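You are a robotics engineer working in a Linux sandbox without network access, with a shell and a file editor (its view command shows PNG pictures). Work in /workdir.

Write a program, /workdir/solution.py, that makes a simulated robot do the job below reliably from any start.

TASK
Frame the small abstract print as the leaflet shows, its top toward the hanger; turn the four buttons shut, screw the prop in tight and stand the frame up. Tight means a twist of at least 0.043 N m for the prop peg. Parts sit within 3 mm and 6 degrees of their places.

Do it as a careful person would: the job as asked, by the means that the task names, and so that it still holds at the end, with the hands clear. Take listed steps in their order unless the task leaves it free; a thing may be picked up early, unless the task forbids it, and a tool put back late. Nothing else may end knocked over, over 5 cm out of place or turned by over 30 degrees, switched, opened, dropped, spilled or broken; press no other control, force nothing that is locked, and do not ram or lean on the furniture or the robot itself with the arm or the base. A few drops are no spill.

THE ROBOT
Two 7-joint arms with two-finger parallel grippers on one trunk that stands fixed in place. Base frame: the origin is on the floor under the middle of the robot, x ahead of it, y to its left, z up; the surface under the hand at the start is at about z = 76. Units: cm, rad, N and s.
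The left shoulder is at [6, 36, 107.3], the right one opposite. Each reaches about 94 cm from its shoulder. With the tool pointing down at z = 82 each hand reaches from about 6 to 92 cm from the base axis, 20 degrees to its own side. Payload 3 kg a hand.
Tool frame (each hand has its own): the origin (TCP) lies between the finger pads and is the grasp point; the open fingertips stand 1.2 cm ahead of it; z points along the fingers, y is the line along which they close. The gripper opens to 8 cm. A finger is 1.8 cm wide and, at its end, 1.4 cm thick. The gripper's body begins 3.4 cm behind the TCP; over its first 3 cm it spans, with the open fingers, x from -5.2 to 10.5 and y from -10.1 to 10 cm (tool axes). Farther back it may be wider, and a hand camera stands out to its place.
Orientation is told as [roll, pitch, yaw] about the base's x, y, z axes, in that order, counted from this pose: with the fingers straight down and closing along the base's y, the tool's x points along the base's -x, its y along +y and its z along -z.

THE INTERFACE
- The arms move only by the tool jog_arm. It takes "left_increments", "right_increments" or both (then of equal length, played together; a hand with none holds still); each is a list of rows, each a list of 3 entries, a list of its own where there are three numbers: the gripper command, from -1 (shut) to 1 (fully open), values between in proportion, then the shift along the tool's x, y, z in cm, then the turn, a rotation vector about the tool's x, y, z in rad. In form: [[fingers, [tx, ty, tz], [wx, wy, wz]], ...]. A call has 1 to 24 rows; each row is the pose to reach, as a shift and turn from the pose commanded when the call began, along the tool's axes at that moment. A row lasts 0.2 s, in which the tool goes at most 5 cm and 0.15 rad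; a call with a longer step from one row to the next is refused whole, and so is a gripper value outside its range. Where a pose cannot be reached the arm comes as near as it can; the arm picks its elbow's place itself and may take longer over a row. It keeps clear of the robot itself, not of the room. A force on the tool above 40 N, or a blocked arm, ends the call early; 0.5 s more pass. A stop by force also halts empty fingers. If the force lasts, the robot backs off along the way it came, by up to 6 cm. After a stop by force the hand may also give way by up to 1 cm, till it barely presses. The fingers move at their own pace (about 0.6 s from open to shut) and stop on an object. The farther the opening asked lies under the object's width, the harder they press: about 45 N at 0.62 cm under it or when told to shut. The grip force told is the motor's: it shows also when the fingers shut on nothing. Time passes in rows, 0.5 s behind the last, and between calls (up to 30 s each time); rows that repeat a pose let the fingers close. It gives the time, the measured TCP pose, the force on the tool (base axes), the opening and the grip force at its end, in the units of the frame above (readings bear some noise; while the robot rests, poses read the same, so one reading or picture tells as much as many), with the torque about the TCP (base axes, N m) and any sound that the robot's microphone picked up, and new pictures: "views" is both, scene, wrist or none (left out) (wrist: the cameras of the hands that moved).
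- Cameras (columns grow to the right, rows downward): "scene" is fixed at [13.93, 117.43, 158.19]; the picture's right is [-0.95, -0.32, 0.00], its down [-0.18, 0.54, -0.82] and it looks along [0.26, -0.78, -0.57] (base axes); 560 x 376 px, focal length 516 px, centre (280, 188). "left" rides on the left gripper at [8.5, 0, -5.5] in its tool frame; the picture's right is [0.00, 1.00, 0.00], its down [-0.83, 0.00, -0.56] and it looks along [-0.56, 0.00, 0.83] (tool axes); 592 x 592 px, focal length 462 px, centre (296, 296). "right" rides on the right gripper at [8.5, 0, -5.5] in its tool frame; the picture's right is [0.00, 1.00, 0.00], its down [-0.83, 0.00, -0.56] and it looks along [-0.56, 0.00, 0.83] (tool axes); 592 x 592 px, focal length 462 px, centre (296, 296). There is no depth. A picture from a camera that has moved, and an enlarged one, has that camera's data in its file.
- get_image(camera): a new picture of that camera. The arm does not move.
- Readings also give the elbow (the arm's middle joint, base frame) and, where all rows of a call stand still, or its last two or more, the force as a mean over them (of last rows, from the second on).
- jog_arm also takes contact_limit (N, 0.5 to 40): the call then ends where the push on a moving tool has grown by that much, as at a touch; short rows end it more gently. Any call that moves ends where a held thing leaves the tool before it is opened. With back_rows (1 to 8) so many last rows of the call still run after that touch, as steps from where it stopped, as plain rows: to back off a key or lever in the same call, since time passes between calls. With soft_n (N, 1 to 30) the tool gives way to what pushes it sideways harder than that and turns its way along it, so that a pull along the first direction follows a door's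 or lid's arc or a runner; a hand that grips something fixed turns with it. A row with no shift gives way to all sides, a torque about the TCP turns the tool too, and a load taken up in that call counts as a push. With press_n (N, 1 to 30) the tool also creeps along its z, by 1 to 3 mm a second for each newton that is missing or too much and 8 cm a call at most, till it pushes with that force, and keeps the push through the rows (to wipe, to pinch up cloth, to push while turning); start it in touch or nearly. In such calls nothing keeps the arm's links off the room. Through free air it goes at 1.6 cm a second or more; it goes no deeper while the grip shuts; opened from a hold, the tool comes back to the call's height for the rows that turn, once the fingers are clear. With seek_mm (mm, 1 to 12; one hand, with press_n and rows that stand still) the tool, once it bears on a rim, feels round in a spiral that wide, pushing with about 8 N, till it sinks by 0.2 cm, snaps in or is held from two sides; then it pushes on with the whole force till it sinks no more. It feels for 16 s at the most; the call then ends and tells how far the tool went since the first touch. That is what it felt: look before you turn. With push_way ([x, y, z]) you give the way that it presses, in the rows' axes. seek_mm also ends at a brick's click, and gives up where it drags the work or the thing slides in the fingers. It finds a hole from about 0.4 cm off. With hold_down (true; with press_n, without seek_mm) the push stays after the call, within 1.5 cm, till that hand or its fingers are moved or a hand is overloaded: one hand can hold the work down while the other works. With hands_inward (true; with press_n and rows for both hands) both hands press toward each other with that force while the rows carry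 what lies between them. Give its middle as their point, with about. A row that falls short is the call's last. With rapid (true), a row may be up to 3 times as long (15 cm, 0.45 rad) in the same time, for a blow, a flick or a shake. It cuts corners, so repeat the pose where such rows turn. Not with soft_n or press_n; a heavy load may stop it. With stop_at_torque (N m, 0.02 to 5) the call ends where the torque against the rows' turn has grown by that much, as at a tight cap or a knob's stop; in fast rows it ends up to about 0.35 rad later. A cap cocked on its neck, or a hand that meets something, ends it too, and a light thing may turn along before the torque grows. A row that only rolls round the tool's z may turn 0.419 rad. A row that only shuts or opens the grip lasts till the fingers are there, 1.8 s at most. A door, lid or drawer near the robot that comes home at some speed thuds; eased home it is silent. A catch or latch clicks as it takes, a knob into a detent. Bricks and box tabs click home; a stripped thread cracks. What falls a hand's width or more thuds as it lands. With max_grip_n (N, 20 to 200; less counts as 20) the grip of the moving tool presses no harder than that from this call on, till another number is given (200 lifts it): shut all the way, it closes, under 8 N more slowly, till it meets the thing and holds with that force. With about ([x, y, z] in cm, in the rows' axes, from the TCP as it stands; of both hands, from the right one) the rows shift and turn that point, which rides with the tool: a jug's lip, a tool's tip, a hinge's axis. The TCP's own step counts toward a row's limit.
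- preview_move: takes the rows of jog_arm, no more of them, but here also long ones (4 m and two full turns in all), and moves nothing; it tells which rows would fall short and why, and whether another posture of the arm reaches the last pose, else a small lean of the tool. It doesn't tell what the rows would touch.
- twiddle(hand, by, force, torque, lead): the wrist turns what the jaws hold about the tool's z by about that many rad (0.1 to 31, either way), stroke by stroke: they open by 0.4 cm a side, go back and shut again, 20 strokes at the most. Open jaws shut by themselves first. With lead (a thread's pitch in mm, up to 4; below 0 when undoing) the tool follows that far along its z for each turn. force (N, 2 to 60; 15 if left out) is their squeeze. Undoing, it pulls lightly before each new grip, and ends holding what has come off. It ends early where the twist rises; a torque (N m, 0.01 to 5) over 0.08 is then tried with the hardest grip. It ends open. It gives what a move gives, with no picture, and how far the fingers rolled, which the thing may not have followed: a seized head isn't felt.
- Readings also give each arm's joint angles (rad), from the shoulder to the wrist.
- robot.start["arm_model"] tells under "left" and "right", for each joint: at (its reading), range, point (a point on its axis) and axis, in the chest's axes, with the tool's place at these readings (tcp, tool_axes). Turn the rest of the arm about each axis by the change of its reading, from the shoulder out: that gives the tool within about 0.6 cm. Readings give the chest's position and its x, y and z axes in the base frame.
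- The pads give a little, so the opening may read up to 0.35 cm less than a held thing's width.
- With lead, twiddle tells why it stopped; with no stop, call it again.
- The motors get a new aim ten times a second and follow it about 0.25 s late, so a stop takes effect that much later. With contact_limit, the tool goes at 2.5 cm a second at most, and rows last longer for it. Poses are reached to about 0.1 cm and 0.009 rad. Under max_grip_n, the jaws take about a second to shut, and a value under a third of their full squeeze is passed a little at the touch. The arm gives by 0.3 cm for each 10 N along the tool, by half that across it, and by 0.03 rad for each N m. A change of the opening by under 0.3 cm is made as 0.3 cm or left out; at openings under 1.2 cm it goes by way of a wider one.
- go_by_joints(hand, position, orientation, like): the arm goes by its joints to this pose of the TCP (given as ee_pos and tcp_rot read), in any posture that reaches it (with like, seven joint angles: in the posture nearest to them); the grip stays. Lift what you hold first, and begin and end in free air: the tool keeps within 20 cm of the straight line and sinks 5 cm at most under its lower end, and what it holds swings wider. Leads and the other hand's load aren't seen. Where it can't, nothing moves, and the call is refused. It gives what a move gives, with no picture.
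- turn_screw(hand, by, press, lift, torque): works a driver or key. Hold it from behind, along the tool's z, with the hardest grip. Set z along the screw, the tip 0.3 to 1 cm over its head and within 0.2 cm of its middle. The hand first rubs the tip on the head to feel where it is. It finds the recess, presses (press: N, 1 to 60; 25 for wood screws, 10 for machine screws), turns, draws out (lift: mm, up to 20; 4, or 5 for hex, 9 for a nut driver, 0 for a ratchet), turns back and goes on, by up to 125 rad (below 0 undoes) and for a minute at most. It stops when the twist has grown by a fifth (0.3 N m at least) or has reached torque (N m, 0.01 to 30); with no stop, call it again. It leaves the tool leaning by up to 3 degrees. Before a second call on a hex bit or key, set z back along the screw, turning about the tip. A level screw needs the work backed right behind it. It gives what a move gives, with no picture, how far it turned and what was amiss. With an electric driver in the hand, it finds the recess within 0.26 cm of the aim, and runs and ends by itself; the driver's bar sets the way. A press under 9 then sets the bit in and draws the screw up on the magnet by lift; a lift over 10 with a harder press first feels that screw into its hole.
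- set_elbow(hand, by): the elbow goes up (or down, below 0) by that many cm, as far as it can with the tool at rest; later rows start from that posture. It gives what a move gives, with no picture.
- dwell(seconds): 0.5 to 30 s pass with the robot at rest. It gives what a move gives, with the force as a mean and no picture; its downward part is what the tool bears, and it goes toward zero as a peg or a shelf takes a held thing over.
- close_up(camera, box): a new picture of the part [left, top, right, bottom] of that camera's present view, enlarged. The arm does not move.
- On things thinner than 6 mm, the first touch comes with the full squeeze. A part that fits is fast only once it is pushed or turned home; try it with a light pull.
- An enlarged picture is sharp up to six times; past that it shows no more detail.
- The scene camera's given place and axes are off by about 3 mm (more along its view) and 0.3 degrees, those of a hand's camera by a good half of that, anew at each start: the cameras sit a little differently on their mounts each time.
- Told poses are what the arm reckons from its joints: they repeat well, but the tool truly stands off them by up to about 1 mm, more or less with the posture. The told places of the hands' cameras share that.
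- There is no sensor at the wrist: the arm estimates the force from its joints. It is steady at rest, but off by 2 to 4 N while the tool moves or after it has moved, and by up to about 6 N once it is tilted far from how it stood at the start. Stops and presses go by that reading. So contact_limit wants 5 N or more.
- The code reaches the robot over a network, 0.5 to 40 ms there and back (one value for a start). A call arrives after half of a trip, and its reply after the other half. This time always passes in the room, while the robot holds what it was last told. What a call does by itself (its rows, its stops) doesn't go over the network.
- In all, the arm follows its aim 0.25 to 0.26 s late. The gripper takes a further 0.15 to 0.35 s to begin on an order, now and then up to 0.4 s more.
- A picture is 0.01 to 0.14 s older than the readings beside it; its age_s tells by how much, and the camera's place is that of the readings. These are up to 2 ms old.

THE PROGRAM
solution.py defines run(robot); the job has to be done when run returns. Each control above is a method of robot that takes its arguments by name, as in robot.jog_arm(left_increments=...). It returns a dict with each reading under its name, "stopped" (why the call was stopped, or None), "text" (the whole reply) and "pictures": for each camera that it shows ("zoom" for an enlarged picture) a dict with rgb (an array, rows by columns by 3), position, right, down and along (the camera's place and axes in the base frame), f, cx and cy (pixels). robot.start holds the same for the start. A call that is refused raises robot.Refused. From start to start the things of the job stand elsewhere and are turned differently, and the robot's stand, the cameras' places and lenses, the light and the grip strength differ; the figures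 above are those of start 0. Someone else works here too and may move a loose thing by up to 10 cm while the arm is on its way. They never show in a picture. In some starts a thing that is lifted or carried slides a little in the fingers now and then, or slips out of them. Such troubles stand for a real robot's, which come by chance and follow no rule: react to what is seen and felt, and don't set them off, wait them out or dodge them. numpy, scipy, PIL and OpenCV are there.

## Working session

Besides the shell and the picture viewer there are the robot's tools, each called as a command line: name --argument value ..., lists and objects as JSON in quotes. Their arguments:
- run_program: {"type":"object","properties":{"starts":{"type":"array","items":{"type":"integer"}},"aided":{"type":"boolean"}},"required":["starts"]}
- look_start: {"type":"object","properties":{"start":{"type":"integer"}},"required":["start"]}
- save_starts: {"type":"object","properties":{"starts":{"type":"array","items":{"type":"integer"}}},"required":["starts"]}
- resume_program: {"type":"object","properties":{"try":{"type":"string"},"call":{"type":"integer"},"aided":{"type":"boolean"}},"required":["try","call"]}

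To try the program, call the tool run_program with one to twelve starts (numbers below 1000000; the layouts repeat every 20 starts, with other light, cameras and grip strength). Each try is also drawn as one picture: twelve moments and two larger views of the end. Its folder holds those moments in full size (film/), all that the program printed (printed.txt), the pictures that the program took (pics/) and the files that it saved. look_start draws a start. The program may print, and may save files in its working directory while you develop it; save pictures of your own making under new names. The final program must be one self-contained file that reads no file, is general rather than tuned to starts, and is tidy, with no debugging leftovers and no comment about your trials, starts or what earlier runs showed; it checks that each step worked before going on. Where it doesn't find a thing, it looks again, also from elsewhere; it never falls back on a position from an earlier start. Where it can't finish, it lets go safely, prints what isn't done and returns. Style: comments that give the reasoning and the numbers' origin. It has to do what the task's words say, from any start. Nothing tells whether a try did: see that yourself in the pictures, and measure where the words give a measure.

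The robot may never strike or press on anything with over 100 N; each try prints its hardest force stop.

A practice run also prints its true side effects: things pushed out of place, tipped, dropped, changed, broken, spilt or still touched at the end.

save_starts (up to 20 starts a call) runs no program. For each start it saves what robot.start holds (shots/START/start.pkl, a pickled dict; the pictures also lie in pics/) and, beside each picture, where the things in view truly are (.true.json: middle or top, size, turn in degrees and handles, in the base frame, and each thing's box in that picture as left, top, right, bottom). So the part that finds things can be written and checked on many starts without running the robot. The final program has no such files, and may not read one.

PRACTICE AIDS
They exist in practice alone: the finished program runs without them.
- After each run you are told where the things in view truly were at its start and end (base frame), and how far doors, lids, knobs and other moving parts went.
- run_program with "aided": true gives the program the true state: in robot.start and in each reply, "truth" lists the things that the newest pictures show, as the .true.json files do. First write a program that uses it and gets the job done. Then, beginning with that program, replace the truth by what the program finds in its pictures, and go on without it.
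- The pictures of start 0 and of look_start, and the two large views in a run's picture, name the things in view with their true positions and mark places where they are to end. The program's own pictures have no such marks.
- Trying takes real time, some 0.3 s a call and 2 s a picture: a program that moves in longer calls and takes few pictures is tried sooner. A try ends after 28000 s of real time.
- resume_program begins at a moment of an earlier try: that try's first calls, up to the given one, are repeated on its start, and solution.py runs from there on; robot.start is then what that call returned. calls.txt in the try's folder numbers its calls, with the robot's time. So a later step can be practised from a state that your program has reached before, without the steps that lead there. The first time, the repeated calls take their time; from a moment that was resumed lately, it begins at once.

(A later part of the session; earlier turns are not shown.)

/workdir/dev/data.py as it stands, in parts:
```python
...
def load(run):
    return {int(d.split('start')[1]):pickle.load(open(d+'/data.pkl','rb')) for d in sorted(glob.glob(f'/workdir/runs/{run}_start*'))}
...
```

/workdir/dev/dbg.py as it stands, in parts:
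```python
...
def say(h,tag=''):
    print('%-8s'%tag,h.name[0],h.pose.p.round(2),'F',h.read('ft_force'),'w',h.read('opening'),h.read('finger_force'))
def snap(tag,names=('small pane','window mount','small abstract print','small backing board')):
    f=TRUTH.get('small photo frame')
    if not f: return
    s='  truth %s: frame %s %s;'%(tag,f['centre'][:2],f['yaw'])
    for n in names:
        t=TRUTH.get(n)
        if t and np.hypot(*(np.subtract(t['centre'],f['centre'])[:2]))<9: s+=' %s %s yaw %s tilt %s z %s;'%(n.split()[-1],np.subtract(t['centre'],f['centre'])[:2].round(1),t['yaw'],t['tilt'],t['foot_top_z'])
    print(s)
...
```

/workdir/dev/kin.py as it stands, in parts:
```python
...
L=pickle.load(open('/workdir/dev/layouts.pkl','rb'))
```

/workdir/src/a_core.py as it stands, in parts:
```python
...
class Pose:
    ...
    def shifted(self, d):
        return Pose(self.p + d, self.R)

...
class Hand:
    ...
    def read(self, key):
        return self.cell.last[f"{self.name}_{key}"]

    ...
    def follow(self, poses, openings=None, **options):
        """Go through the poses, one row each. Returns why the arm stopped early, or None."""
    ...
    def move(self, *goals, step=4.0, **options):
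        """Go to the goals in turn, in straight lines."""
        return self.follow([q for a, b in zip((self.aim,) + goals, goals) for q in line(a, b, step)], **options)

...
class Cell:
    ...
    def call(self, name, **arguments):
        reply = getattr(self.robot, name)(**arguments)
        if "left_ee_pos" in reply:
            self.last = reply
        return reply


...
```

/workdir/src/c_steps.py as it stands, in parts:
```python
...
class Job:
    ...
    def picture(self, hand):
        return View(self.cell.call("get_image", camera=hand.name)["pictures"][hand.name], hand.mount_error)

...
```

```bash
cd /workdir && cat src/c_steps.py && cat dev/dbg.py && cat dev/b.sh && cat dev/d6.py && cat dev/d2.py
```

```text
# ---------------------------------------------------------------- handling
LEDGE = -1.25        # the rebate's floor, from the frame's back
PINCH_PITCH = deg(57)
OVERLAP = 1.15        # so much of the 1.75 cm pad takes hold of a plate
CARRY_TILT = deg(42)  # a plate held by its faces keeps the wide gripper body clear of the table from here up


def tool_down(point, yaw):
    return Pose(point, turn(Z, yaw) @ DOWN)


def under_edge(edge, inward, pitch, opening, overlap, camera):
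    """The tool pose, pitched down toward `inward`, whose lower pad bears on `edge` at `overlap` from its tip."""
    z = inward * math.cos(pitch) - Z * math.sin(pitch)
    x = np.cross(Z, inward)
    x *= np.sign(x @ camera)
    up = inward * math.sin(pitch) + Z * math.cos(pitch)
    return Pose(edge + up * opening / 2 + z * (overlap - TIP), np.array([x, np.cross(z, x), z]).T)


def slant_gap(slant):
    """The opening at which one pad is on a plate's edge and the other's tip on its face."""
    return OVERLAP * math.tan(slant) + THICK / math.cos(slant)


def entering(frame, seat, tilt, gap, height):
    """A plate with its left side raised by tilt, its low edge `gap` from the rebate's right wall and `height` over seat."""
    return frame * Pose([0, gap - REBATE[1], seat + height], turn(X, tilt)) * Pose([0, PLATE[1], THICK])


class Job:
    def __init__(self, robot):
        self.cell = Cell(robot)
        self.left, self.right = self.cell.left, self.cell.right

    def go(self, hand, *goals, step=4.0):
        """Move through free air; a stop or a pose out of reach is trouble."""
        stopped = hand.move(*goals, step=step)
        if stopped:
            raise Trouble(f"the {hand.name} arm did not get to {goals[-1].p.round(1)}: {stopped}")
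        if not close(hand.aim, hand.pose, 0.15, 0.012):   # free, it comes closer than that to its true aim
            hand.aim = hand.pose

    def picture(self, hand):
        return View(self.cell.call("get_image", camera=hand.name)["pictures"][hand.name], hand.mount_error)

    def look(self, hand, eye, target, down=X):
        hand.move(camera_pose(eye, target, down))
        return self.picture(hand)

    def look_down(self, hand, part, aside=(0, 0)):
        """A picture from 34 cm over the part, or from as near to there as the arm reaches well."""
        return self.look(hand, [np.clip(part.p[0] - 2 + aside[0], 30, 52), part.p[1] + aside[1], TABLE + 37], part.p)

    def park(self, hand):
        hand.move(camera_pose([28, 38 * hand.side, 124], [46, 38 * hand.side, TABLE]))

    def calibrate(self, hand):
        views = [self.look_down(hand, self.frame)]
        self.frame = fit(views[0], frame_edges, self.frame, spread=LOOSE)[0]
        self.frame = level(*self.frame.p[:2], TABLE + FRAME_DEPTH, self.frame.yaw)
        for yaw in (80, 0, -80)[::hand.side]:
            way = turn(Z, deg(yaw)) @ X
            views.append(self.look(hand, self.frame.p - way * 17 + Z * 31, self.frame.p, way))
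        hand.mount_error, self.frame = calibrate(views, self.frame)
        self.park(hand)

    def move_frame(self, hand, goal):
        end = min((-1, 1), key=lambda s: self.frame([s, 0, 0])[0])
        half_turn = end == 1
        rail = self.frame([end * (FRAME[0] + REBATE[0]) / 2, 0, TIP - 1.05])
        grip = tool_down(rail, wrap(self.frame.yaw, math.pi) + hand.side * math.pi / 2 * (1 if half_turn else -1))
        hand.asked = 3.0
        self.go(hand, grip.shifted(Z * 8))
        self.go(hand, grip, step=2)
        hand.jaws(0, max_grip_n=200)
        say(hand, 'rail')
        lift = Z * (4.5 if half_turn else 0.3)
        held = self.frame.inv() * hand.aim
        self.go(hand, hand.aim.shifted(lift), step=1.5)
        angle = wrap(goal.yaw - self.frame.yaw + math.pi / 2 * half_turn) - math.pi / 2 * half_turn
        start = self.frame.shifted(lift)
        n = 30 if half_turn else 10
        hand.follow([start.turned(Z, angle * s, start.p).shifted((goal.p - self.frame.p) * s) * held for s in np.arange(1, n + 1) / n])
        hand.move(goal * held, step=1)
        hand.jaws(3)
        self.go(hand, hand.aim.shifted(Z * 10))
        self.frame = goal

    def pinch_up(self, hand, plate, camera):
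        inward = -plate.R[:, 1]
        edge = plate([0, PLATE[1], -THICK])
        up = inward * math.sin(PINCH_PITCH) + Z * math.cos(PINCH_PITCH)
        hand.asked = slant_gap(PINCH_PITCH) + 0.7
        start = under_edge(edge - up * 0.35, inward, PINCH_PITCH, hand.asked, OVERLAP, camera)
        back = -start.R[:, 2]
        if camera @ X > 0:
            self.go(hand, tool_down(start.p + Z * 16, -math.pi / 2))
        self.go(hand, start.shifted(back * 3 + Z * 8), start.shifted(back * 3))
        hand.follow([start.shifted(back * d) for d in (2, 1.2, 0.6, 0.2, 0)])
        hand.jaws(0, max_grip_n=200)
        say(hand, 'pinched')
        radius = PLATE[1] + 5
        def rolled(s):
            tilt, pitch = CARRY_TILT * s, PINCH_PITCH + (CARRY_TILT - PINCH_PITCH) * s
            at = edge + radius * (Z * math.sin(tilt) + inward * (1 - math.cos(tilt)))
            return under_edge(at, inward, pitch, slant_gap(pitch - tilt), OVERLAP, camera)
        hand.follow([rolled(s) for s in np.arange(1, 11) / 10])
        hand.move(hand.aim.shifted(Z * 5), step=1.5)
        say(hand, 'lifted')

    def watch_frame(self, hand):
        aside = self.frame.R[:, 1] * hand.side
        eye = self.frame.p + aside * 18 + Z * 33
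        view = self.look(hand, [min(eye[0], 62), *eye[1:]], self.frame.p + Z * 4, aside)
        self.frame, hits = fit(view, frame_edges, self.frame)
        print('frame', self.frame.p.round(2), round(math.degrees(self.frame.yaw), 2), hits, hand.read('joint angles'))

    def hover(self, hand, watcher, model, place, held):
        """Carry the plate to its place over the frame and measure how it lies in the hand."""
        goal = place * held.inv()
        self.go(hand, Pose([hand.aim.p[0], goal.p[1], max(goal.p[2], hand.aim.p[2])], goal.R), goal)
        plate, hits = fit(self.picture(watcher), model, hand.pose * held, spread=np.array([5, 5, 0.15, 0.01, 0.01, 1]))
        off = (hand.pose * held).inv() * plate
        print('in hand', off.p.round(3), np.degrees(rotvec(off.R)).round(2), hits, hand.read('joint angles'))
        return hand.pose.inv() * plate

    def line_up(self, hand, place, held):
        """Bring the held plate to the place from above. The arm sticks on tiny moves, so it corrects by coming anew."""
        aim = place * held.inv()
        for _ in range(4):
            self.go(hand, aim.shifted(Z * 1.5), aim, aim, step=1)
            miss = place.inv() * hand.pose * held
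            print('   miss', miss.p.round(3), np.degrees(rotvec(miss.R)).round(2))
            if abs(miss.p[0]) < 0.03 and abs(miss.yaw) < deg(0.25):
                break
            aim = place * in_plane(-0.6 * miss.p[0], 0, -0.6 * miss.yaw) * place.inv() * aim
        return hand.aim.inv() * place

    def lay_in(self, model, seat):
        hand, inward = self.left, -self.frame.R[:, 1]
        place = entering(self.frame, seat, CARRY_TILT, 0.5, 6)
        held = under_edge(place([0, PLATE[1], -THICK]), inward, CARRY_TILT, THICK, OVERLAP, -X).inv() * place
        held = self.hover(hand, self.right, model, place, held)
        held = self.line_up(hand, entering(self.frame, seat, CARRY_TILT, 0.5, 0.5 - seat), held)
        hand.move(*[entering(self.frame, seat, CARRY_TILT, gap, 0.1) * held.inv() for gap in (0.5, 0.2)], step=0.3)
        say(hand, 'in')
        self.picture(self.right); snap('in')
        along = (self.frame.inv()(hand.aim.p))[0] * self.frame.R[:, 0]
        overlap = TIP - held([0, PLATE[1], -THICK])[2]
        def lowered(tilt, pitch, opening, overlap):
            edge = entering(self.frame, seat, tilt, THICK * math.sin(tilt), 0)([0, PLATE[1], -THICK])
            return under_edge(edge + along, inward, pitch, opening, overlap, -X)
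        hand.jaws(1.5)
        end_pitch, end_overlap = deg(70), 0.7
        end_tilt = math.asin((0.25 + 1.35 * math.cos(end_pitch) + end_overlap * math.sin(end_pitch) - seat) / (2 * PLATE[1]))
        stages = np.linspace([deg(39), CARRY_TILT, 1.5, overlap], [end_tilt, end_pitch, 9.5, end_overlap], 17)[1:]
        stages[:, 2] = np.minimum(stages[:, 2], 5.5)
        hand.follow([lowered(*stage) for stage in stages], stages[:, 2])
        say(hand, 'lowered')
        self.picture(self.right); snap('lowered')
        hand.move(hand.aim.shifted(-inward * 1.0), step=0.15)
        say(hand, 'out')
        hand.move(hand.aim.shifted(Z * 12))
        self.picture(self.right); snap('done')

    def put_mount(self, mount):
        hand, seat = self.left, LEDGE + THICK
        grip = tool_down(mount([0, (PLATE[1] + WINDOW[1]) / 2, TIP - THICK - 0.25]), mount.yaw)
        hand.asked = 3.2
        self.go(hand, grip.shifted(Z * 8))
        self.go(hand, grip, step=2)
        hand.jaws(0, max_grip_n=20)
        say(hand, 'border')
        self.go(hand, grip.shifted(Z * 6), step=1.5)
        tilt = deg(9)
        held = self.hover(hand, self.right, mount_edges, entering(self.frame, seat, tilt, 0.5, 6), grip.inv() * mount)
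        held = self.line_up(hand, entering(self.frame, seat, tilt, 0.4, 0.5 - seat), held)
        low = math.asin((0.45 - seat) / (2 * PLATE[1]))
        hand.move(*[entering(self.frame, seat, *at) * held.inv() for at in ((tilt, 0.4, 0.1), (tilt, 0.05, 0.1), (low, 0, 0.05))], step=0.25)
        say(hand, 'in')
        self.picture(self.right); snap('in')
        hand.jaws(3.2)
        self.go(hand, hand.aim.shifted(Z * 12))
        self.picture(self.right); snap('done')

    def turn_over(self, hand):
        start = Pose([*hand.aim.p[:2], TABLE + 23], hand.aim.R)
        self.go(hand, start, *[start.turned(start.R[:, 2], -a, start.p) for a in (math.pi / 2, math.pi)])
        say(hand, 'over'); print(hand.read('joint angles'))

    def put_backing(self, backing):
        hand, seat = self.right, LEDGE + 4 * THICK
        grip = tool_down(backing([BOSS, 0, TIP + 0.25]), backing.yaw)
        hand.asked = 4
        self.go(hand, grip.shifted(Z * 9))
        self.go(hand, grip, step=2)
        hand.jaws(0, max_grip_n=200)
        say(hand, 'boss')
        self.go(hand, grip.shifted(Z * 5), step=1.5)
        seat -= THICK
        tilt = deg(5)
        held = self.hover(hand, self.left, backing_edges, entering(self.frame, seat, tilt, 0.5, 5), grip.inv() * backing)
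        held = self.line_up(hand, entering(self.frame, seat, tilt, 0.4, 0.5 - seat), held)
        hand.move(*[entering(self.frame, seat, *at) * held.inv() for at in ((tilt, 0.4, 0), (tilt, -0.05, 0), (tilt, 0.05, 0), (0, 0.05, -0.1))], step=0.2)
        say(hand, 'in')
        self.picture(self.left); snap('in')
        hand.jaws(4)
        self.go(hand, hand.aim.shifted(Z * 12))
        self.picture(self.left); snap('done')

    def pull_frame(self, x):
        hand = self.left
        hook = tool_down(self.frame([1.3 - REBATE[0], 0, LEDGE + 3 * THICK + TIP]), self.frame.yaw)
        hand.asked = 8
        self.go(hand, hook.shifted(Z * 8), hook.shifted(Z))
        hand.move(hook.shifted(-Z * 0.1), step=0.3)
        say(hand, 'hooked')
        hand.move(hand.aim.shifted(X * (x - self.frame.p[0] - 0.4)), step=1)
        say(hand, 'pulled')
        self.go(hand, hand.aim.shifted(X * 0.2 + Z * 10))
        self.frame = self.frame.shifted(X * (x - self.frame.p[0]))

    def turn_button(self, hand, end, side):
        pivot = self.frame([5.25 * end, 7.2 * side, 0])
        grip = tool_down(pivot - self.frame.R[:, 0] * 1.3 * side + Z * (0.55 + TIP), self.frame.yaw)
        hand.asked = 2.0
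        self.go(hand, grip.shifted(Z * 4), grip.shifted(Z * 1.2))
        hand.move(grip, step=0.4)
        say(hand, 'tab')
        hand.jaws(0, max_grip_n=200)
        say(hand, 'held')
        hand.follow([grip.turned(Z, a, pivot).shifted(-Z * 0.2) for a in np.linspace(0, math.pi / 2, 13)])
        say(hand, 'turned'); print(hand.read('torque'))
        hand.follow([hand.aim.shifted(Z * 0.2)] * 2, [0, 2.0])
        self.go(hand, hand.aim.shifted(Z * 4), grip.shifted(Z * 6 + Y * 10 * side))


# ---- dev only
import pickle
TRUTH={}
_call=Cell.call
def _logged(self,name,**k):
    o=_call(self,name,**k)
    for t in o.get('truth',None) or []: TRUTH[t['name']]=t
    if o.get('stopped'): print('STOP',name,o['stopped'])
    return o
Cell.call=_logged
def say(h,tag=''):
    print('%-8s'%tag,h.name[0],h.pose.p.round(2),'F',h.read('ft_force'),'w',h.read('opening'),h.read('finger_force'))
def snap(tag,names=('small pane','window mount','small abstract print','small backing board')):
    f=TRUTH.get('small photo frame')
    if not f: return
    s='  truth %s: frame %s %s;'%(tag,f['centre'][:2],f['yaw'])
    for n in names:
        t=TRUTH.get(n)
        if t and np.hypot(*(np.subtract(t['centre'],f['centre'])[:2]))<9: s+=' %s %s yaw %s tilt %s z %s;'%(n.split()[-1],np.subtract(t['centre'],f['centre'])[:2].round(1),t['yaw'],t['tilt'],t['foot_top_z'])
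    print(s)
def tp(n,z,sym=True):
    t=TRUTH[n]; a=deg(t['yaw']-90); return level(t['centre'][0],t['centre'][1],z,wrap(a,math.pi) if sym else wrap(a))
_follow=Hand.follow
def _fl(self,poses,*a,**k):
    r=_follow(self,poses,*a,**k)
    if r=='out of reach':
        t=self.cell.last['text']; print('SHORT',self.name,poses[-1].p.round(1),self.pose.p.round(1),self.read('joint angles'),self.read('elbow'),[l for l in t.split('\n') if ':' not in l[:22] or l.startswith('note')][:3])
    return r
Hand.follow=_fl
#!/bin/sh
cd /workdir; cat src/*.py dev/dbg.py dev/$1.py > solution.py; python3 -m py_compile solution.py
def run(robot):
    j=Job(robot); L,R=j.left,j.right
    j.frame=level(46.3,18.9,78.2,0)
    for h,w in ((R,L),(L,R)):
        j.park(h); j.watch_frame(w)
        for e in (1,-1):
            j.turn_button(h,e,h.side)
            j.watch_frame(w)
        j.park(w)
    j.park(L)
    peg=np.array([59.3,-5.1,84.9])
    j.look(R,peg+[-10,-14,14],peg-Z*3,-Y)
    g=tool_down(peg-Z*1.0,0); R.asked=4
    j.go(R,g.shifted(Z*6)); j.go(R,g,step=1); R.jaws(0,max_grip_n=200); say(R,'peg')
    R.move(g.shifted(Z*1),step=0.3); say(R,'up1'); R.move(g.shifted(Z*6),step=1); say(R,'up')
    j.watch_frame(L)
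    boss=j.frame([BOSS,0,0.95])
    j.go(R,tool_down(boss+Z*(7.3+1.5),0))
    j.look(L,boss+[-8,20,14],boss+Z*2,Y)
    j.cell.call('close_up',camera='left',box=[216,216,376,376])
def run(robot):
    j=Job(robot); L,R=j.left,j.right
    j.park(R); j.park(L)
    j.look(R,[28,-17,128],[46,-17,78]); j.look(L,[28,33,128],[46,33,78])
    j.frame=tp('small photo frame',78.2,False)
    pane,mount,prt,back=[tp(n,ON_RAILS) for n in('small pane','window mount','small abstract print','small backing board')]
    j.park(L); j.calibrate(R); j.calibrate(L)
    ym=(prt.p[1]+mount.p[1])/2
    j.move_frame(L,level(prt.p[0]+13.3,ym,78.2,0))
    pane,hits=fit(j.look_down(L,pane,(-12,-12)),pane_edges,pane); print('PANE',hits)
    j.watch_frame(R)
    j.pinch_up(L,pane,-X)
    j.lay_in(pane_edges,LEDGE)
    mount,hits=fit(j.look_down(L,mount),mount_edges,mount); print('MOUNT',hits)
    j.watch_frame(R)
    j.put_mount(mount)
    j.park(R)
    prt,hits=fit(j.look_down(L,prt,(0,8)),board_edges,prt); print('PRINT',hits)
    j.pinch_up(L,prt,X)
    j.turn_over(L)
    j.go(L,L.aim.shifted(Y*(j.frame.p[1]+16-L.aim.p[1])))
    j.watch_frame(R)
    j.lay_in(board_edges,LEDGE+2*THICK)
    j.watch_frame(R); j.park(R)
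    j.move_frame(L,level(np.clip(prt.p[0],43,max(55,prt.p[0]-6.5)),ym,78.2,0))
    j.park(L)
    back,hits=fit(j.look_down(R,back),board_edges,back); print('BACK',hits)
    j.watch_frame(L)
    j.put_backing(back)
```

resume_program --try "023_start5" --call 138 --aided true

```text
start 5: the program ran to its end; ended at 314 s after 54 calls; force stops 0; side effects: fr prop is still touched; picture: runs/024_start5/film.png
truly, at the start (base frame, cm): small photo frame middle [53.0, 20.0, 77.1], turned 90.0 degrees; small pane middle [46.0, 53.1, 78.7], turned -92.0 degrees; window mount middle [45.5, 37.1, 78.7], turned -92.0 degrees; small abstract print middle [46.3, 2.5, 78.7], turned -88.0 degrees; small backing board middle [47.0, -13.5, 79.2], turned 92.0 degrees; prop peg middle [59.3, -5.1, 80.7], turned -87.0 degrees; upper right turn button middle [46.5, 27.2, 78.6], turned to 0.0 degrees (shut 0.0, open 180.0); print board middle [49.1, -5.4, 77.6], turned -88.0 degrees; lower right turn button middle [57.0, 27.2, 78.6], turned to 0.0 degrees (shut 0.0, open 180.0); upper left turn button middle [48.5, 12.8, 78.6], turned to 0.0 degrees (shut 0.0, open 180.0); pane board middle [45.8, 45.1, 77.3], turned -92.0 degrees; lower left turn button middle [59.0, 12.8, 78.6], turned to 0.0 degrees (shut 0.0, open 180.0); checked cloth middle [69.9, -18.2, 76.6], its own corners [[76.4, -22.8, 76.5], [78.1, -25.6, 76.3], [78.7, -25.0, 76.1], [70.2, -17.1, 77.0]], 26% lying open; spray bottle trigger middle [62.4, 63.6, 98.5], turned to -0.0 degrees (shut 0.0, open 20.0); left table drawer middle [54.7, 34.0, 67.1], slid to 0.0 (shut 0.0, open 34.0); spray bottle middle [63.0, 60.0, 89.5], turned -80.0 degrees
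truly, at the end (base frame, cm): small photo frame middle [47.3, 18.6, 77.1], turned 95.0 degrees; small backing board middle [47.4, 18.7, 78.5], turned 94.0 degrees; prop peg middle [54.7, 19.4, 84.7], turned -87.0 degrees; lower right turn button middle [51.6, 25.2, 78.6], turned to 82.1 degrees (shut 0.0, open 180.0); lower left turn button middle [52.9, 12.9, 78.6], turned to 87.4 degrees (shut 0.0, open 180.0); pane board middle [45.8, 45.1, 77.3], turned -92.0 degrees; upper left turn button middle [42.4, 12.0, 78.6], turned to 88.3 degrees (shut 0.0, open 180.0); left table drawer middle [54.7, 34.0, 67.1], slid to 0.0 (shut 0.0, open 34.0); print board middle [49.1, -5.5, 77.6], turned -88.0 degrees; spray bottle middle [63.0, 60.0, 89.5], turned -80.0 degrees; framing leaflet middle [85.0, 26.8, 88.4], turned -90.0 degrees; tumbler middle [78.0, 51.0, 80.6], turned -90.0 degrees; spray bottle trigger middle [62.4, 63.6, 98.5], turned to -0.0 degrees (shut 0.0, open 20.0); sand abstract print middle [80.7, -3.3, 76.0], its own corners [[66.5, 8.1, 76.0], [65.2, -12.9, 76.0], [94.9, -14.6, 76.0], [96.1, 6.3, 76.0]], 100% lying open; kitten print middle [80.9, -3.1, 76.1], its own corners [[66.6, 8.1, 76.1], [65.5, -12.9, 76.1], [95.1, -14.4, 76.1], [96.2, 6.6, 76.1]], 100% lying open; rust abstract print middle [81.1, -3.0, 76.1], its own corners [[66.7, 8.1, 76.1], [65.7, -12.9, 76.1], [95.4, -14.2, 76.1], [96.4, 6.8, 76.1]], 100% lying open
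truly, parts that move: upper right turn button turns from 0 (shut) to 180 (open) degrees: 0 at the start, 0 to 89.2 on the way, 89.2 at the end; lower right turn button turns from 0 (shut) to 180 (open) degrees: 0 at the start, 0 to 82.1 on the way, 82.1 at the end; upper left turn button turns from 0 (shut) to 180 (open) degrees: 0 at the start, 0 to 88.3 on the way, 88.3 at the end; lower left turn button turns from 0 (shut) to 180 (open) degrees: 0 at the start, 0 to 87.4 on the way, 87.4 at the end; spray bottle trigger turns from 0 (shut) to 20 (open) degrees: -0 at the start, -0 to -0 on the way, -0 at the end; left table drawer slides from 0 (shut) to 340 (open) mm: 0 at the start, 0 to 0 on the way, 0 at the end; right table drawer slides from 0 (shut) to 340 (open) mm: 0 at the start, 0 to 0 on the way, 0 at the end
frame [46.41 19.06 78.2 ] -1.51 [1.         0.71428571 1.         0.5       ] [1.087, -0.703, -1.449, 2.543, 0.476, 1.072, 1.058]
tab      r [52.82 11.65 79.99] F [0.4, 1.7, 1.2] w 1.96 0.0
held     r [52.75 11.71 79.9 ] F [0.2, 1.2, 2.0] w 0.23 32.8
turned   r [51.56 13.02 79.91] F [2.1, -1.0, 2.8] w 0.23 33.2
[-0.1, 0.23, 0.05]
frame [46.54 18.75 78.2 ] 0.74 [1.         0.85714286 1.         0.7       ] [1.131, -0.696, -1.482, 2.51, 0.469, 1.094, 1.052]
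tab      r [42.68 11.5  79.88] F [-0.1, 0.0, 2.1] w 2.03 0.0
held     r [42.69 11.52 79.89] F [0.0, 0.5, 2.1] w 0.25 33.2
turned   r [41.38 12.86 79.85] F [0.8, 0.2, 5.7] w 0.25 33.9
[-0.05, 0.27, 0.01]
frame [46.74 18.8  78.2 ] 2.08 [0.5        1.         0.83333333 1.        ] [1.08, -0.702, -1.442, 2.553, 0.492, 1.052, 1.054]
frame [46.45 18.63 78.2 ] 2.05 [1.         0.57142857 0.9        0.61111111] [0.328, 0.052, 0.229, 2.365, 1.653, 0.901, 0.808]
tab      l [50.22 26.01 80.05] F [-0.2, -0.4, 1.0] w 1.96 0.1
held     l [50.22 26.02 80.05] F [-1.0, -0.2, 2.2] w 0.21 33.7
SHORT left [51.5 24.7 79.7] [51.5 24.8 80. ] [2.855, -0.377, -2.691, 2.471, -0.442, 0.363, 2.063] [24.79, 37.81, 134.0] ['left hand out of reach, approached as far as the arm can: row 13 (row 13: joint 1, 7 at its end (1 is at the shoulder); short by 0.2 cm and 0.105 rad)', "left joints allow a turn about the tool's z of: [6.283, 0.0]"]
turned   l [51.49 24.85 80.03] F [-0.3, 0.3, 4.9] w 0.21 33.1
[-0.16, -0.06, -0.32]
frame [46.91 18.6  78.2 ] 3.94 [0.71428571 0.57142857 0.9        0.55555556] [0.328, 0.044, 0.229, 2.374, 1.655, 0.902, 0.805]
tab      l [39.88 25.4  79.9 ] F [-0.7, -1.2, 0.7] w 2.01 0.0
held     l [39.89 25.4  79.9 ] F [-0.5, -1.2, 0.8] w 0.23 33.5
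turned   l [41.33 24.19 79.86] F [-0.9, 0.8, 8.5] w 0.23 32.7
[-0.1, -0.15, -0.09]
frame [47.21 18.82 78.2 ] 4.58 [0.78571429 0.57142857 1.         0.38888889] [0.316, 0.079, 0.216, 2.334, 1.602, 0.941, 0.817]
peg      r [59.26 -5.16 83.9 ] F [-0.8, 1.7, 1.8] w 1.16 33.6
up1      r [59.24 -5.19 84.93] F [-1.2, 0.3, 0.0] w 1.16 33.0
up       r [59.23 -5.15 89.96] F [0.0, -2.2, -0.9] w 1.16 33.1
frame [47.44 18.96 78.2 ] 4.28 [0.64285714 0.78571429 0.88888889 0.6       ] [1.848, 0.161, -2.29, 2.525, 1.112, 1.557, 0.627]
```

View /workdir/runs/024_start5/film.png

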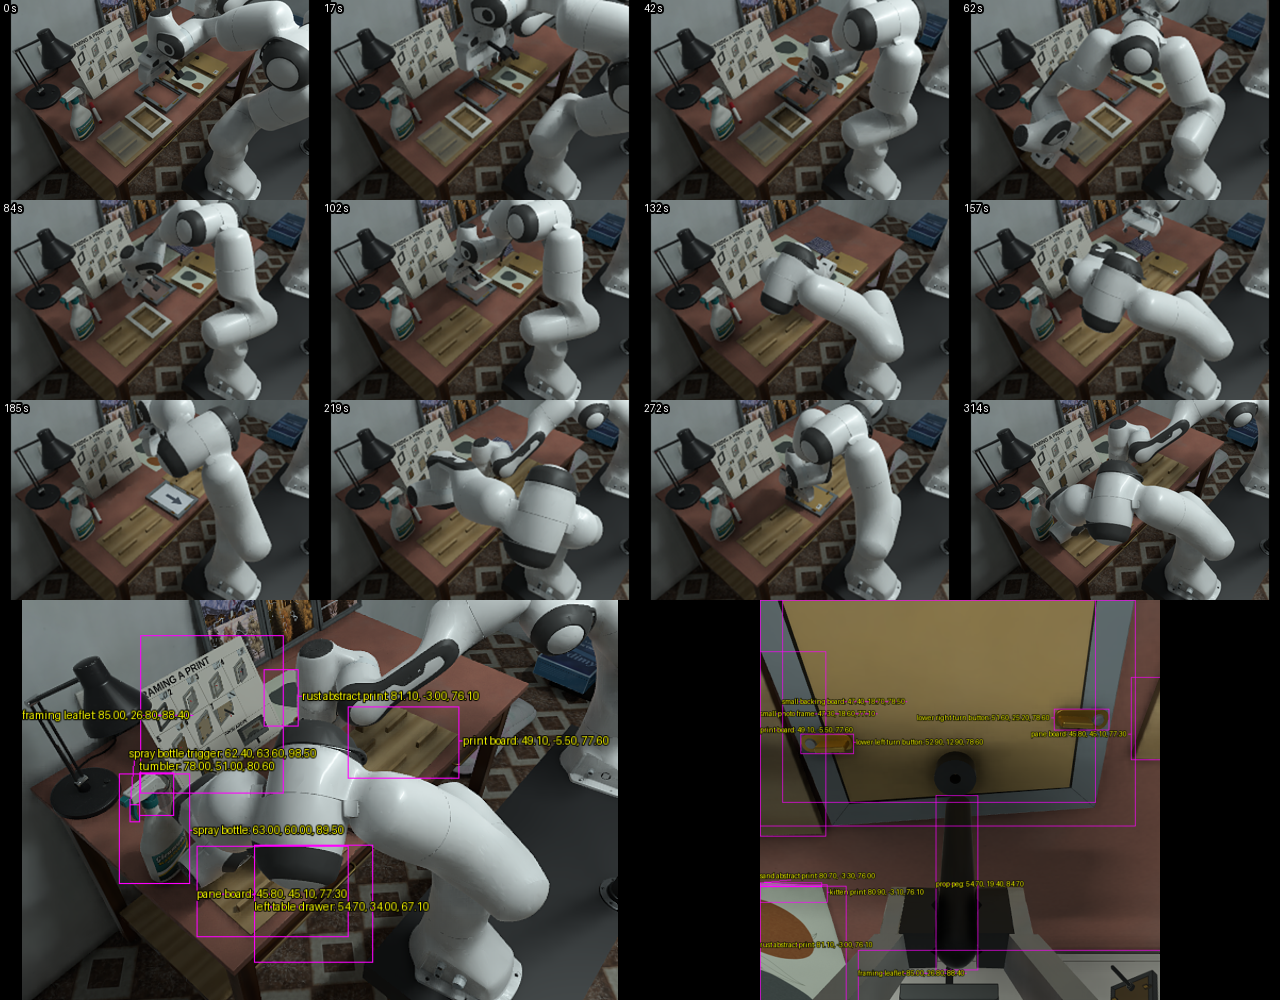

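```bash
cd /workdir && ls runs/024_start5/pics | tail -30; cat runs/024_start5/calls.txt | tail -60 | cut -c1-150; cat dev/kin.py
```

```text
168_left.json
168_left.png
171_left.json
171_left.png
180_left.json
180_left.png
189_left.json
189_left.png
194_right.json
194_right.png
203_right.json
203_right.png
212_right.json
212_right.png
216_right.json
216_right.png
224_left.json
224_left.png
227_left.json
227_left.png
228_zoom.json
228_zoom.png
133 219.2 s jog_arm
134 220.5 s jog_arm
135 220.5 s get_image
136 224.4 s jog_arm
137 225.2 s jog_arm
138 225.2 s get_image
139 225.9 s jog_arm
140 226.7 s jog_arm
141 226.7 s get_image
142 230.8 s jog_arm
143 231.9 s jog_arm
144 233.1 s jog_arm
145 236.2 s jog_arm
146 237.5 s jog_arm
147 240.9 s jog_arm
148 241.7 s jog_arm
149 241.7 s get_image
150 243.4 s jog_arm
151 244.8 s jog_arm
152 245.9 s jog_arm
153 249.0 s jog_arm
154 250.3 s jog_arm
155 253.7 s jog_arm
156 254.5 s jog_arm
157 254.6 s get_image
158 257.9 s jog_arm
159 258.7 s jog_arm
160 262.2 s jog_arm
161 262.2 s get_image
162 265.1 s jog_arm
163 266.5 s jog_arm
164 267.6 s jog_arm
165 270.7 s jog_arm
166 272.0 s jog_arm
167 275.2 s jog_arm
168 275.9 s jog_arm
169 275.9 s get_image
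170 277.9 s jog_arm
171 279.2 s jog_arm
172 280.4 s jog_arm
173 283.5 s jog_arm
174 284.8 s jog_arm
175 288.3 s jog_arm
176 289.0 s jog_arm
177 289.0 s get_image
178 292.6 s jog_arm
179 294.7 s jog_arm
180 297.8 s jog_arm
181 297.8 s get_image
182 301.2 s jog_arm
183 302.9 s jog_arm
184 304.1 s jog_arm
185 305.4 s jog_arm
186 306.9 s jog_arm
187 310.4 s jog_arm
188 310.5 s get_image
189 312.4 s jog_arm
190 314.2 s jog_arm
191 314.2 s get_image
192 314.2 s close_up
import pickle, numpy as np, math
from scipy.spatial.transform import Rotation as Rot
exec(open('/workdir/dev/base.py').read())
S0=pickle.load(open('/workdir/shots/0/start.pkl','rb'))
def rodr(a,t):
    K=np.array([[0,-a[2],a[1]],[a[2],0,-a[0]],[-a[1],a[0],0]]); return np.eye(3)+math.sin(t)*K+(1-math.cos(t))*K@K
class Arm:
    def __init__(s,h,S=S0):
        m=S['arm_model'][h]; s.at=np.array(m['at']); s.rg=np.array(m['range']); s.pt=np.array(m['point'])+S['chest position']
        s.ax=np.array(m['axis']); s.ax/=np.linalg.norm(s.ax,axis=1)[:,None]; s.tcp=np.array(m['tcp'])+S['chest position']; s.R=np.array(m['tool_axes']).T
    def fk(s,q):
        R=np.eye(3); t=np.zeros(3); P=[];A=[]
        for i in range(7):
            p=R@s.pt[i]+t; a=R@s.ax[i]; P.append(p);A.append(a)
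            Q=rodr(a,q[i]-s.at[i]); R=Q@R; t=Q@(t-p)+p
        return R@s.tcp+t, R@s.R, np.array(P), np.array(A)
    def ik(s,p,R,q,it=60,ref=None):
        q=np.array(q,float)
        for _ in range(it):
            p1,R1,P,A=s.fk(q)
            e=np.r_[(p-p1)/30, Rot.from_matrix(R@R1.T).as_rotvec()]
            if np.linalg.norm(e)<1e-3 and ref is None: break
            J=np.vstack([np.cross(A,p1-P).T/30, A.T])
            Ji=J.T@np.linalg.inv(J@J.T+1e-3*np.eye(6))
            dq=Ji@e
            if ref is not None: dq+= (np.eye(7)-Ji@J)@(ref-q)*0.2
            n=np.abs(dq).max(); q=np.clip(q+dq*min(1,0.4/max(n,1e-9)),s.rg[:,0],s.rg[:,1])
        p1,R1,_,_=s.fk(q)
        return q, np.linalg.norm(p-p1)+30*np.linalg.norm(Rot.from_matrix(R@R1.T).as_rotvec())
    def margin(s,q): return np.minimum(q-s.rg[:,0],s.rg[:,1]-q).min()
    def best(s,p,R,n=12,seed=0):
        rng=np.random.default_rng(seed); out=[]
        for k in range(n):
            q0=np.array([rng.uniform(-1,1),rng.uniform(-.3,.8),rng.uniform(-1,1),2,rng.uniform(-1,1),1,rng.uniform(-3.4,1.9)])
            q,e=s.ik(p,R,q0)
            if e<0.2: out.append((s.margin(q),q))
        return sorted(out,key=lambda a:-a[0])
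AL,AR=Arm('left'),Arm('right')
L=pickle.load(open('/workdir/dev/layouts.pkl','rb'))
```

```bash
cd /workdir && cat dev/mont.py; python3 dev/mont.py dev/m.png 2 0 1 runs/024_start5/pics/216_right.png runs/024_start5/pics/227_left.png runs/024_start5/pics/228_zoom.png runs/024_start5/pics/224_left.png; python3 -c "
import pickle
S=pickle.load(open('shots/0/start.pkl','rb'))
print(S['arm_model'])"
```

```text
import sys,cv2,numpy as np
# usage: mont.py out cols rot(0/1) scale files...
out,cols,r,sc=sys.argv[1],int(sys.argv[2]),int(sys.argv[3]),float(sys.argv[4])
ims=[]
import os
for f in sys.argv[5:]:
    i=cv2.imread(f)
    if r: i=i[::-1,::-1].copy()
    if sc!=1: i=cv2.resize(i,None,fx=sc,fy=sc,interpolation=cv2.INTER_AREA if sc<1 else cv2.INTER_CUBIC)
    cv2.putText(i,'/'.join(f.split('/')[-2:])[-34:],(4,14),0,0.45,(0,255,255),1)
    ims.append(i)
h=max(i.shape[0] for i in ims);w=max(i.shape[1] for i in ims)
ims=[cv2.copyMakeBorder(i,0,h-i.shape[0],0,w-i.shape[1],0) for i in ims]
while len(ims)%cols: ims.append(np.zeros_like(ims[0]))
cv2.imwrite(out,np.vstack([np.hstack(ims[k:k+cols]) for k in range(0,len(ims),cols)]))
{'left': {'at': [0.02356, 0.03438, 0.00052, 2.1663, 0.00105, 0.94003, 0.02513], 'range': [[-2.86234, 2.86234], [-1.72788, 1.72788], [-2.86234, 2.86234], [0.10472, 3.03687], [-2.86234, 2.86234], [-0.57596, 3.12414], [-3.64774, 2.07694]], 'point': [[6.0, 36.0, 0.0], [6.0, 36.0, 0.0], [7.08, 35.97, 31.58], [15.33, 35.77, 31.3], [51.21, 34.91, 15.35], [51.21, 34.91, 15.35], [60.01, 34.69, 4.65]], 'axis': [[0.0, 0.0, -1.0], [0.0236, 0.9997, 0.0], [-0.0343, 0.0008, -0.9994], [0.0242, 0.9997, 0.0], [-0.8079, 0.0196, 0.589], [0.0236, 0.9997, -0.0009], [-0.0008, 0.0009, 1.0]], 'slides': [False, False, False, False, False, False, False], 'tcp': [60.02, 34.68, -5.35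], 'tool_axes': [[-1.0, -0.0015, -0.0008], [-0.0015, 1.0, -0.0009], [0.0008, -0.0009, -1.0]]}, 'right': {'at': [0.32027, 0.3728, 0.07487, 1.73224, -0.03176, 1.03795, 0.40579], 'range': [[-2.86234, 2.86234], [-1.72788, 1.72788], [-2.86234, 2.86234], [0.10472, 3.03687], [-2.86234, 2.86234], [-0.57596, 3.12414], [-3.64774, 2.07694]], 'point': [[6.0, -36.0, 0.0], [6.0, -36.0, 0.0], [16.92, -32.38, 29.43], [24.0, -29.38, 26.43], [58.34, -14.9, 14.02], [58.34, -14.9, 14.02], [66.42, -11.43, 3.32]], 'axis': [[0.0, 0.0, 1.0], [-0.3148, 0.9491, 0.0], [0.3457, 0.1147, 0.9313], [-0.38, 0.9246, 0.0272], [0.7912, 0.3402, -0.5082], [-0.3951, 0.9187, -0.0001], [-0.0001, -0.0002, -1.0]], 'slides': [False, False, False, False, False, False, False], 'tcp': [66.42, -11.43, -6.68], 'tool_axes': [[-1.0, -0.0004, 0.0001], [-0.0004, 1.0, -0.0002], [-0.0001, -0.0002, -1.0]]}}
```

View /workdir/dev/m.png

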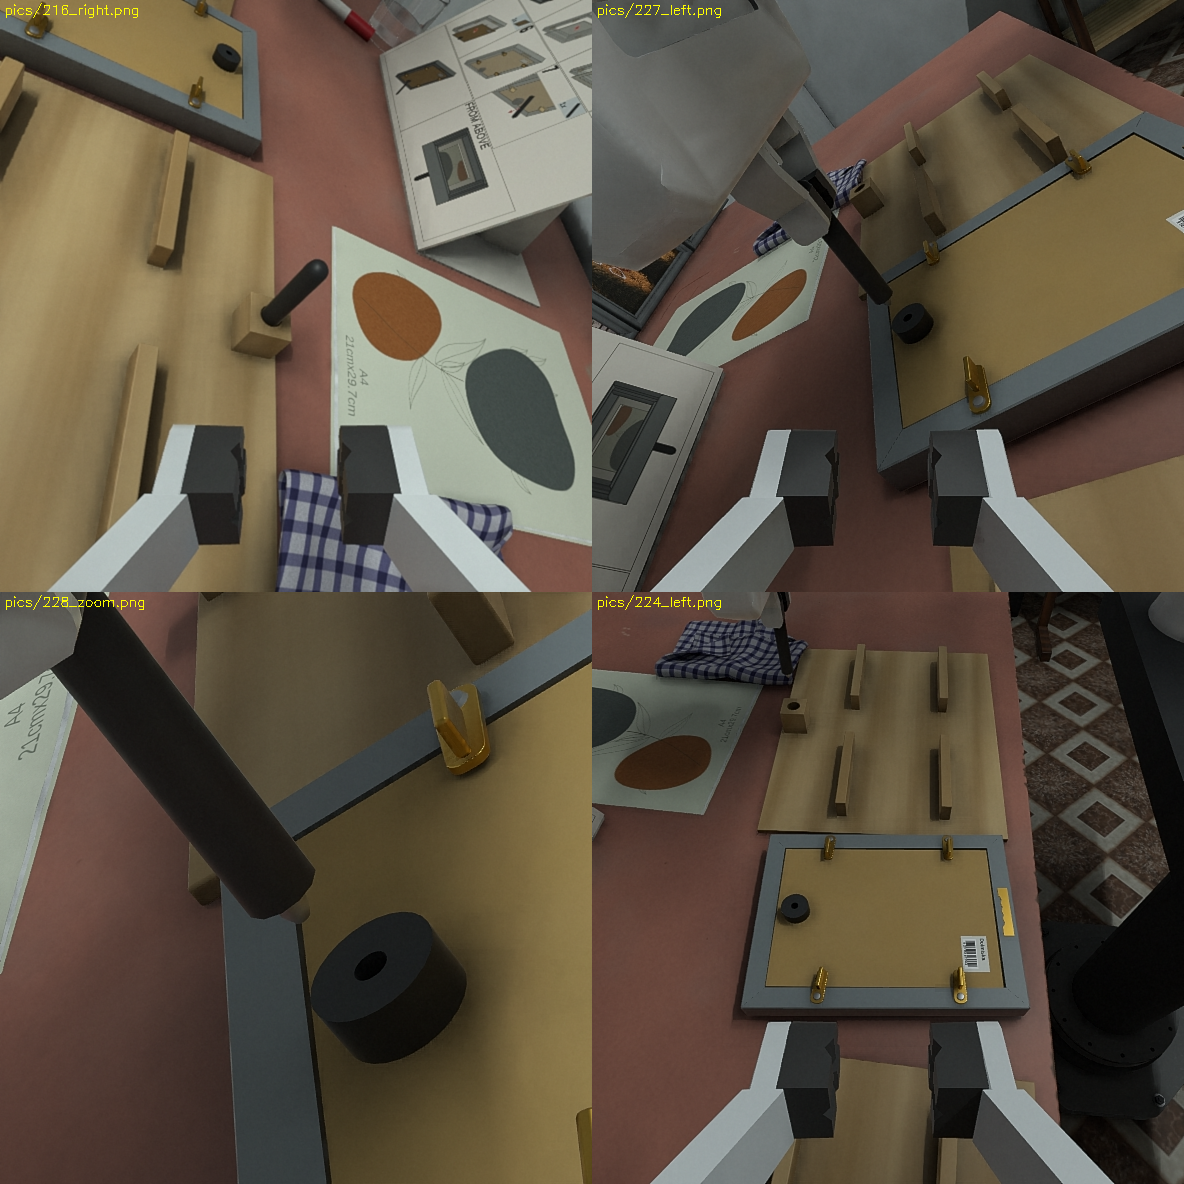

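```bash
cd /workdir && cat > dev/t1.py <<'E'
exec(open('/workdir/dev/kin.py').read())
print(type(L), list(L)[:3] if isinstance(L,dict) else len(L))
l0=L[0]
print(l0.keys() if isinstance(l0,dict) else l0)
E
python3 dev/t1.py | cut -c1-1500; ls shots/0 shots/0/pics; python3 -c "
import json
t=json.load(open('/workdir/shots/0/pics/000_scene.true.json'))
print(str(t)[:1200])"
```

```text
<class 'dict'> [0, 1, 2]
dict_keys(['small photo frame', 'small pane', 'window mount', 'small abstract print', 'small backing board', 'prop peg', 'spray bottle trigger', 'spray bottle', 'lower right turn button', 'checked cloth', 'dry-wipe marker', 'sand abstract print', 'kitten print', 'rust abstract print', 'pane board', 'marker cap'])
shots/0:
pics
start.pkl

shots/0/pics:
000_left.json
000_left.png
000_left.true.json
000_right.json
000_right.png
000_right.true.json
000_scene.json
000_scene.png
000_scene.true.json
{'time_s': 0.0, 'things': [{'name': 'small photo frame', 'centre': [51.3, 15.6, 77.1], 'size': [16.0, 21.1, 2.3], 'yaw': 83.0, 'tilt': 0, 'foot_top_z': [76.0, 78.3], 'box': [214, 176, 314, 236]}, {'name': 'small pane', 'centre': [48.0, 50.0, 78.7], 'size': [12.7, 17.8, 0.3], 'yaw': -90.0, 'tilt': 0, 'foot_top_z': [78.6, 78.9], 'box': [172, 265, 274, 329]}, {'name': 'window mount', 'centre': [48.0, 34.0, 78.7], 'size': [12.7, 17.8, 0.3], 'yaw': -90.0, 'tilt': 0, 'foot_top_z': [78.6, 78.9], 'box': [204, 222, 296, 274]}, {'name': 'small abstract print', 'centre': [45.9, -6.7, 78.7], 'size': [12.7, 17.8, 0.3], 'yaw': -89.0, 'tilt': 0, 'foot_top_z': [78.6, 78.9], 'box': [273, 144, 343, 177]}, {'name': 'small backing board', 'centre': [46.1, -22.7, 79.2], 'size': [12.7, 17.8, 1.3], 'yaw': 91.0, 'tilt': 0, 'foot_top_z': [78.6, 79.9], 'box': [289, 121, 354, 149]}, {'name': 'prop peg',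 'centre': [58.8, -14.5, 80.7], 'size': [1.2, 1.2, 8.3], 'yaw': -89.0, 'tilt': 0, 'foot_top_z': [76.6, 84.9], 'box': [273, 122, 277, 140]}, {'name': 'spray bottle trigger', 'centre': [62.4, 58.6, 98.5], 'handles': [[62.2, 59.3, 98.0]], 'moves': 'turns', 'axis': [-0.98, -0.17, 0.0], 'pivot': [62.4, 58.2, 100.8]
```

```bash
cd /workdir && cat > dev/t1.py <<'E'
exec(open('/workdir/dev/kin.py').read())
for k in range(20):
    l=L[k]
    def f(n,y=True):
        t=l.get(n)
        if t is None: return '      -      '
        c=t['centre'] if isinstance(t,dict) else t
        return '%5.1f %5.1f'%(c[0],c[1])+(' %4d'%t['yaw'] if y else '')
    print('%2d'%k,'fr',f('small photo frame'),'|pane',f('small pane'),'|mnt',f('window mount',0),'|prt',f('small abstract print'),'|bk',f('small backing board'),'|peg',f('prop peg',0),'|btl',f('spray bottle',0),'|lf',f('framing leaflet',0))
E
python3 dev/t1.py
```

```text
 0 fr  51.3  15.6   83 |pane  48.0  50.0  -90 |mnt  48.0  34.0 |prt  45.9  -6.7  -89 |bk  46.1 -22.7   91 |peg  58.8 -14.5 |btl  63.0  55.0 |lf       -      
 1 fr  43.1   6.0   80 |pane  36.3  40.7  -88 |mnt  36.9  24.7 |prt  37.0 -13.8  -89 |bk  37.3 -29.8   91 |peg  49.8 -21.6 |btl  53.0  45.0 |lf       -      
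 2 fr  61.2  18.2   89 |pane  50.4  51.7  -89 |mnt  50.8  35.7 |prt  52.3  -4.7  -95 |bk  50.9 -20.7   85 |peg  64.3 -13.7 |btl  68.0  55.0 |lf       -      
 3 fr  65.6   4.6   91 |pane  57.3  38.8  -92 |mnt  56.7  22.8 |prt  57.2 -18.0  -90 |bk  57.3 -34.0   90 |peg  69.9 -26.0 |btl  73.0  45.0 |lf       -      
 4 fr  38.6   1.2  -89 |pane  37.7  37.0  -89 |mnt  37.9  21.0 |prt  37.3 -18.6  -89 |bk  37.7 -34.5   92 |peg  50.1 -26.3 |btl  53.0  40.0 |lf  75.0   6.8
 5 fr  53.0  20.0   90 |pane  46.0  53.1  -92 |mnt  45.5  37.1 |prt  46.3   2.5  -88 |bk  47.0 -13.5   92 |peg  59.3  -5.1 |btl  63.0  60.0 |lf       -      
 6 fr  54.9  15.7   89 |pane  47.5  51.9  -95 |mnt  46.2  35.9 |prt  46.5  -3.6  -89 |bk  46.7 -19.6   91 |peg  59.3 -11.4 |btl       -       |lf       -      
 7 fr  50.4   4.3   94 |pane  47.3  40.3  -89 |mnt  47.7  24.3 |prt  46.0 -13.0  -90 |bk  46.1 -29.0   90 |peg  58.8 -20.9 |btl  63.0  45.0 |lf       -      
 8 fr  55.7   5.1  -89 |pane  41.5  41.6  -91 |mnt  41.3  25.6 |prt  40.8 -18.6  -89 |bk  41.2 -34.6   91 |peg  53.7 -26.2 |btl  58.0  45.0 |lf       -      
 9 fr  74.2   5.7   87 |pane  66.0  40.4  -85 |mnt  67.4  24.5 |prt  66.4 -13.5  -87 |bk  67.4 -29.4   93 |peg  79.6 -20.9 |btl       -       |lf       -      
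10 fr  59.8   1.5   92 |pane  52.7  38.2  -90 |mnt  52.8  22.2 |prt  51.1 -19.2  -89 |bk  51.4 -35.2   91 |peg  63.9 -26.8 |btl  68.0  40.0 |lf       -      
11 fr  50.0   1.7   97 |pane  41.0  36.7  -87 |mnt  41.8  20.7 |prt  41.3 -21.6  -92 |bk  40.7 -37.6   88 |peg  53.6 -29.9 |btl  58.0  40.0 |lf  80.1   6.2
12 fr  37.4  17.0   89 |pane  32.2  51.1  -90 |mnt  32.1  35.1 |prt  31.0  -4.3  -92 |bk  30.4 -20.3   88 |peg  43.5 -12.8 |btl  48.0  55.0 |lf       -      
13 fr  35.8  12.1   75 |pane  32.1  48.4  -91 |mnt  32.0  32.4 |prt  31.6 -12.6  -90 |bk  31.5 -28.6   90 |peg  44.4 -20.7 |btl  48.0  50.0 |lf       -      
14 fr  60.7   6.4  -95 |pane  45.9  43.0  -87 |mnt  46.6  27.0 |prt  47.1 -14.9  -89 |bk  47.5 -30.9   91 |peg  59.9 -22.5 |btl  63.0  45.0 |lf       -      
15 fr  59.3   9.7   85 |pane  52.0  45.3  -88 |mnt  52.6  29.3 |prt  51.0 -10.4  -87 |bk  51.9 -26.3   93 |peg  64.1 -17.8 |btl  68.0  50.0 |lf       -      
16 fr  56.0  17.3   90 |pane  45.9  53.1  -87 |mnt  46.9  37.2 |prt  45.7   0.1  -89 |bk  45.9 -15.9   91 |peg  58.5  -7.6 |btl  63.0  60.0 |lf       -      
17 fr  31.9   1.5  -87 |pane  30.7  35.1  -91 |mnt  30.5  19.1 |prt  31.9 -16.0  -92 |bk  31.4 -31.9   88 |peg  44.3 -24.2 |btl  48.0  40.0 |lf       -      
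18 fr  51.8   8.5   82 |pane  41.0  47.9  -86 |mnt  42.1  31.9 |prt  40.9 -11.2  -89 |bk  41.3 -27.2   91 |peg  53.9 -19.0 |btl  58.0  50.0 |lf       -      
19 fr  52.1   3.8  -84 |pane  37.2  38.2  -95 |mnt  35.9  22.3 |prt  36.5 -20.3  -90 |bk  36.6 -36.3   90 |peg  49.2 -28.1 |btl  53.0  40.0 |lf       -      
```

```bash
cd /workdir && cat > dev/d7.py <<'E'
def txt(o):
    print([l for l in o['text'].split('\n') if not l.startswith(('left_','right_','chest','clock','picture'))])
def run(robot):
    j=Job(robot); L,R=j.left,j.right
    R.asked=0
    say(R,'start')
    R.move(R.aim.shifted(-Z*1.2),step=0.4); say(R,'near')
    R.follow([R.aim]*4,press_n=8,seek_mm=4); txt(j.cell.last); say(R,'seek'); R.aim=R.pose
    j.cell.call('close_up',camera='left',box=[216,216,376,376])
    for k in range(3):
        o=j.cell.call('twiddle',hand='right',by=20,force=20,torque=0.065,lead=1.0); txt(o); say(R,'tw'); print(R.read('torque'),R.read('tcp_rot'))
        j.cell.call('close_up',camera='left',box=[216,216,376,376]); j.picture(L); snap('tw',('prop peg',))
        if o['stopped'] or 'rose' in o['text']: break
E
dev/b.sh d7
```

```text
(no output)
```

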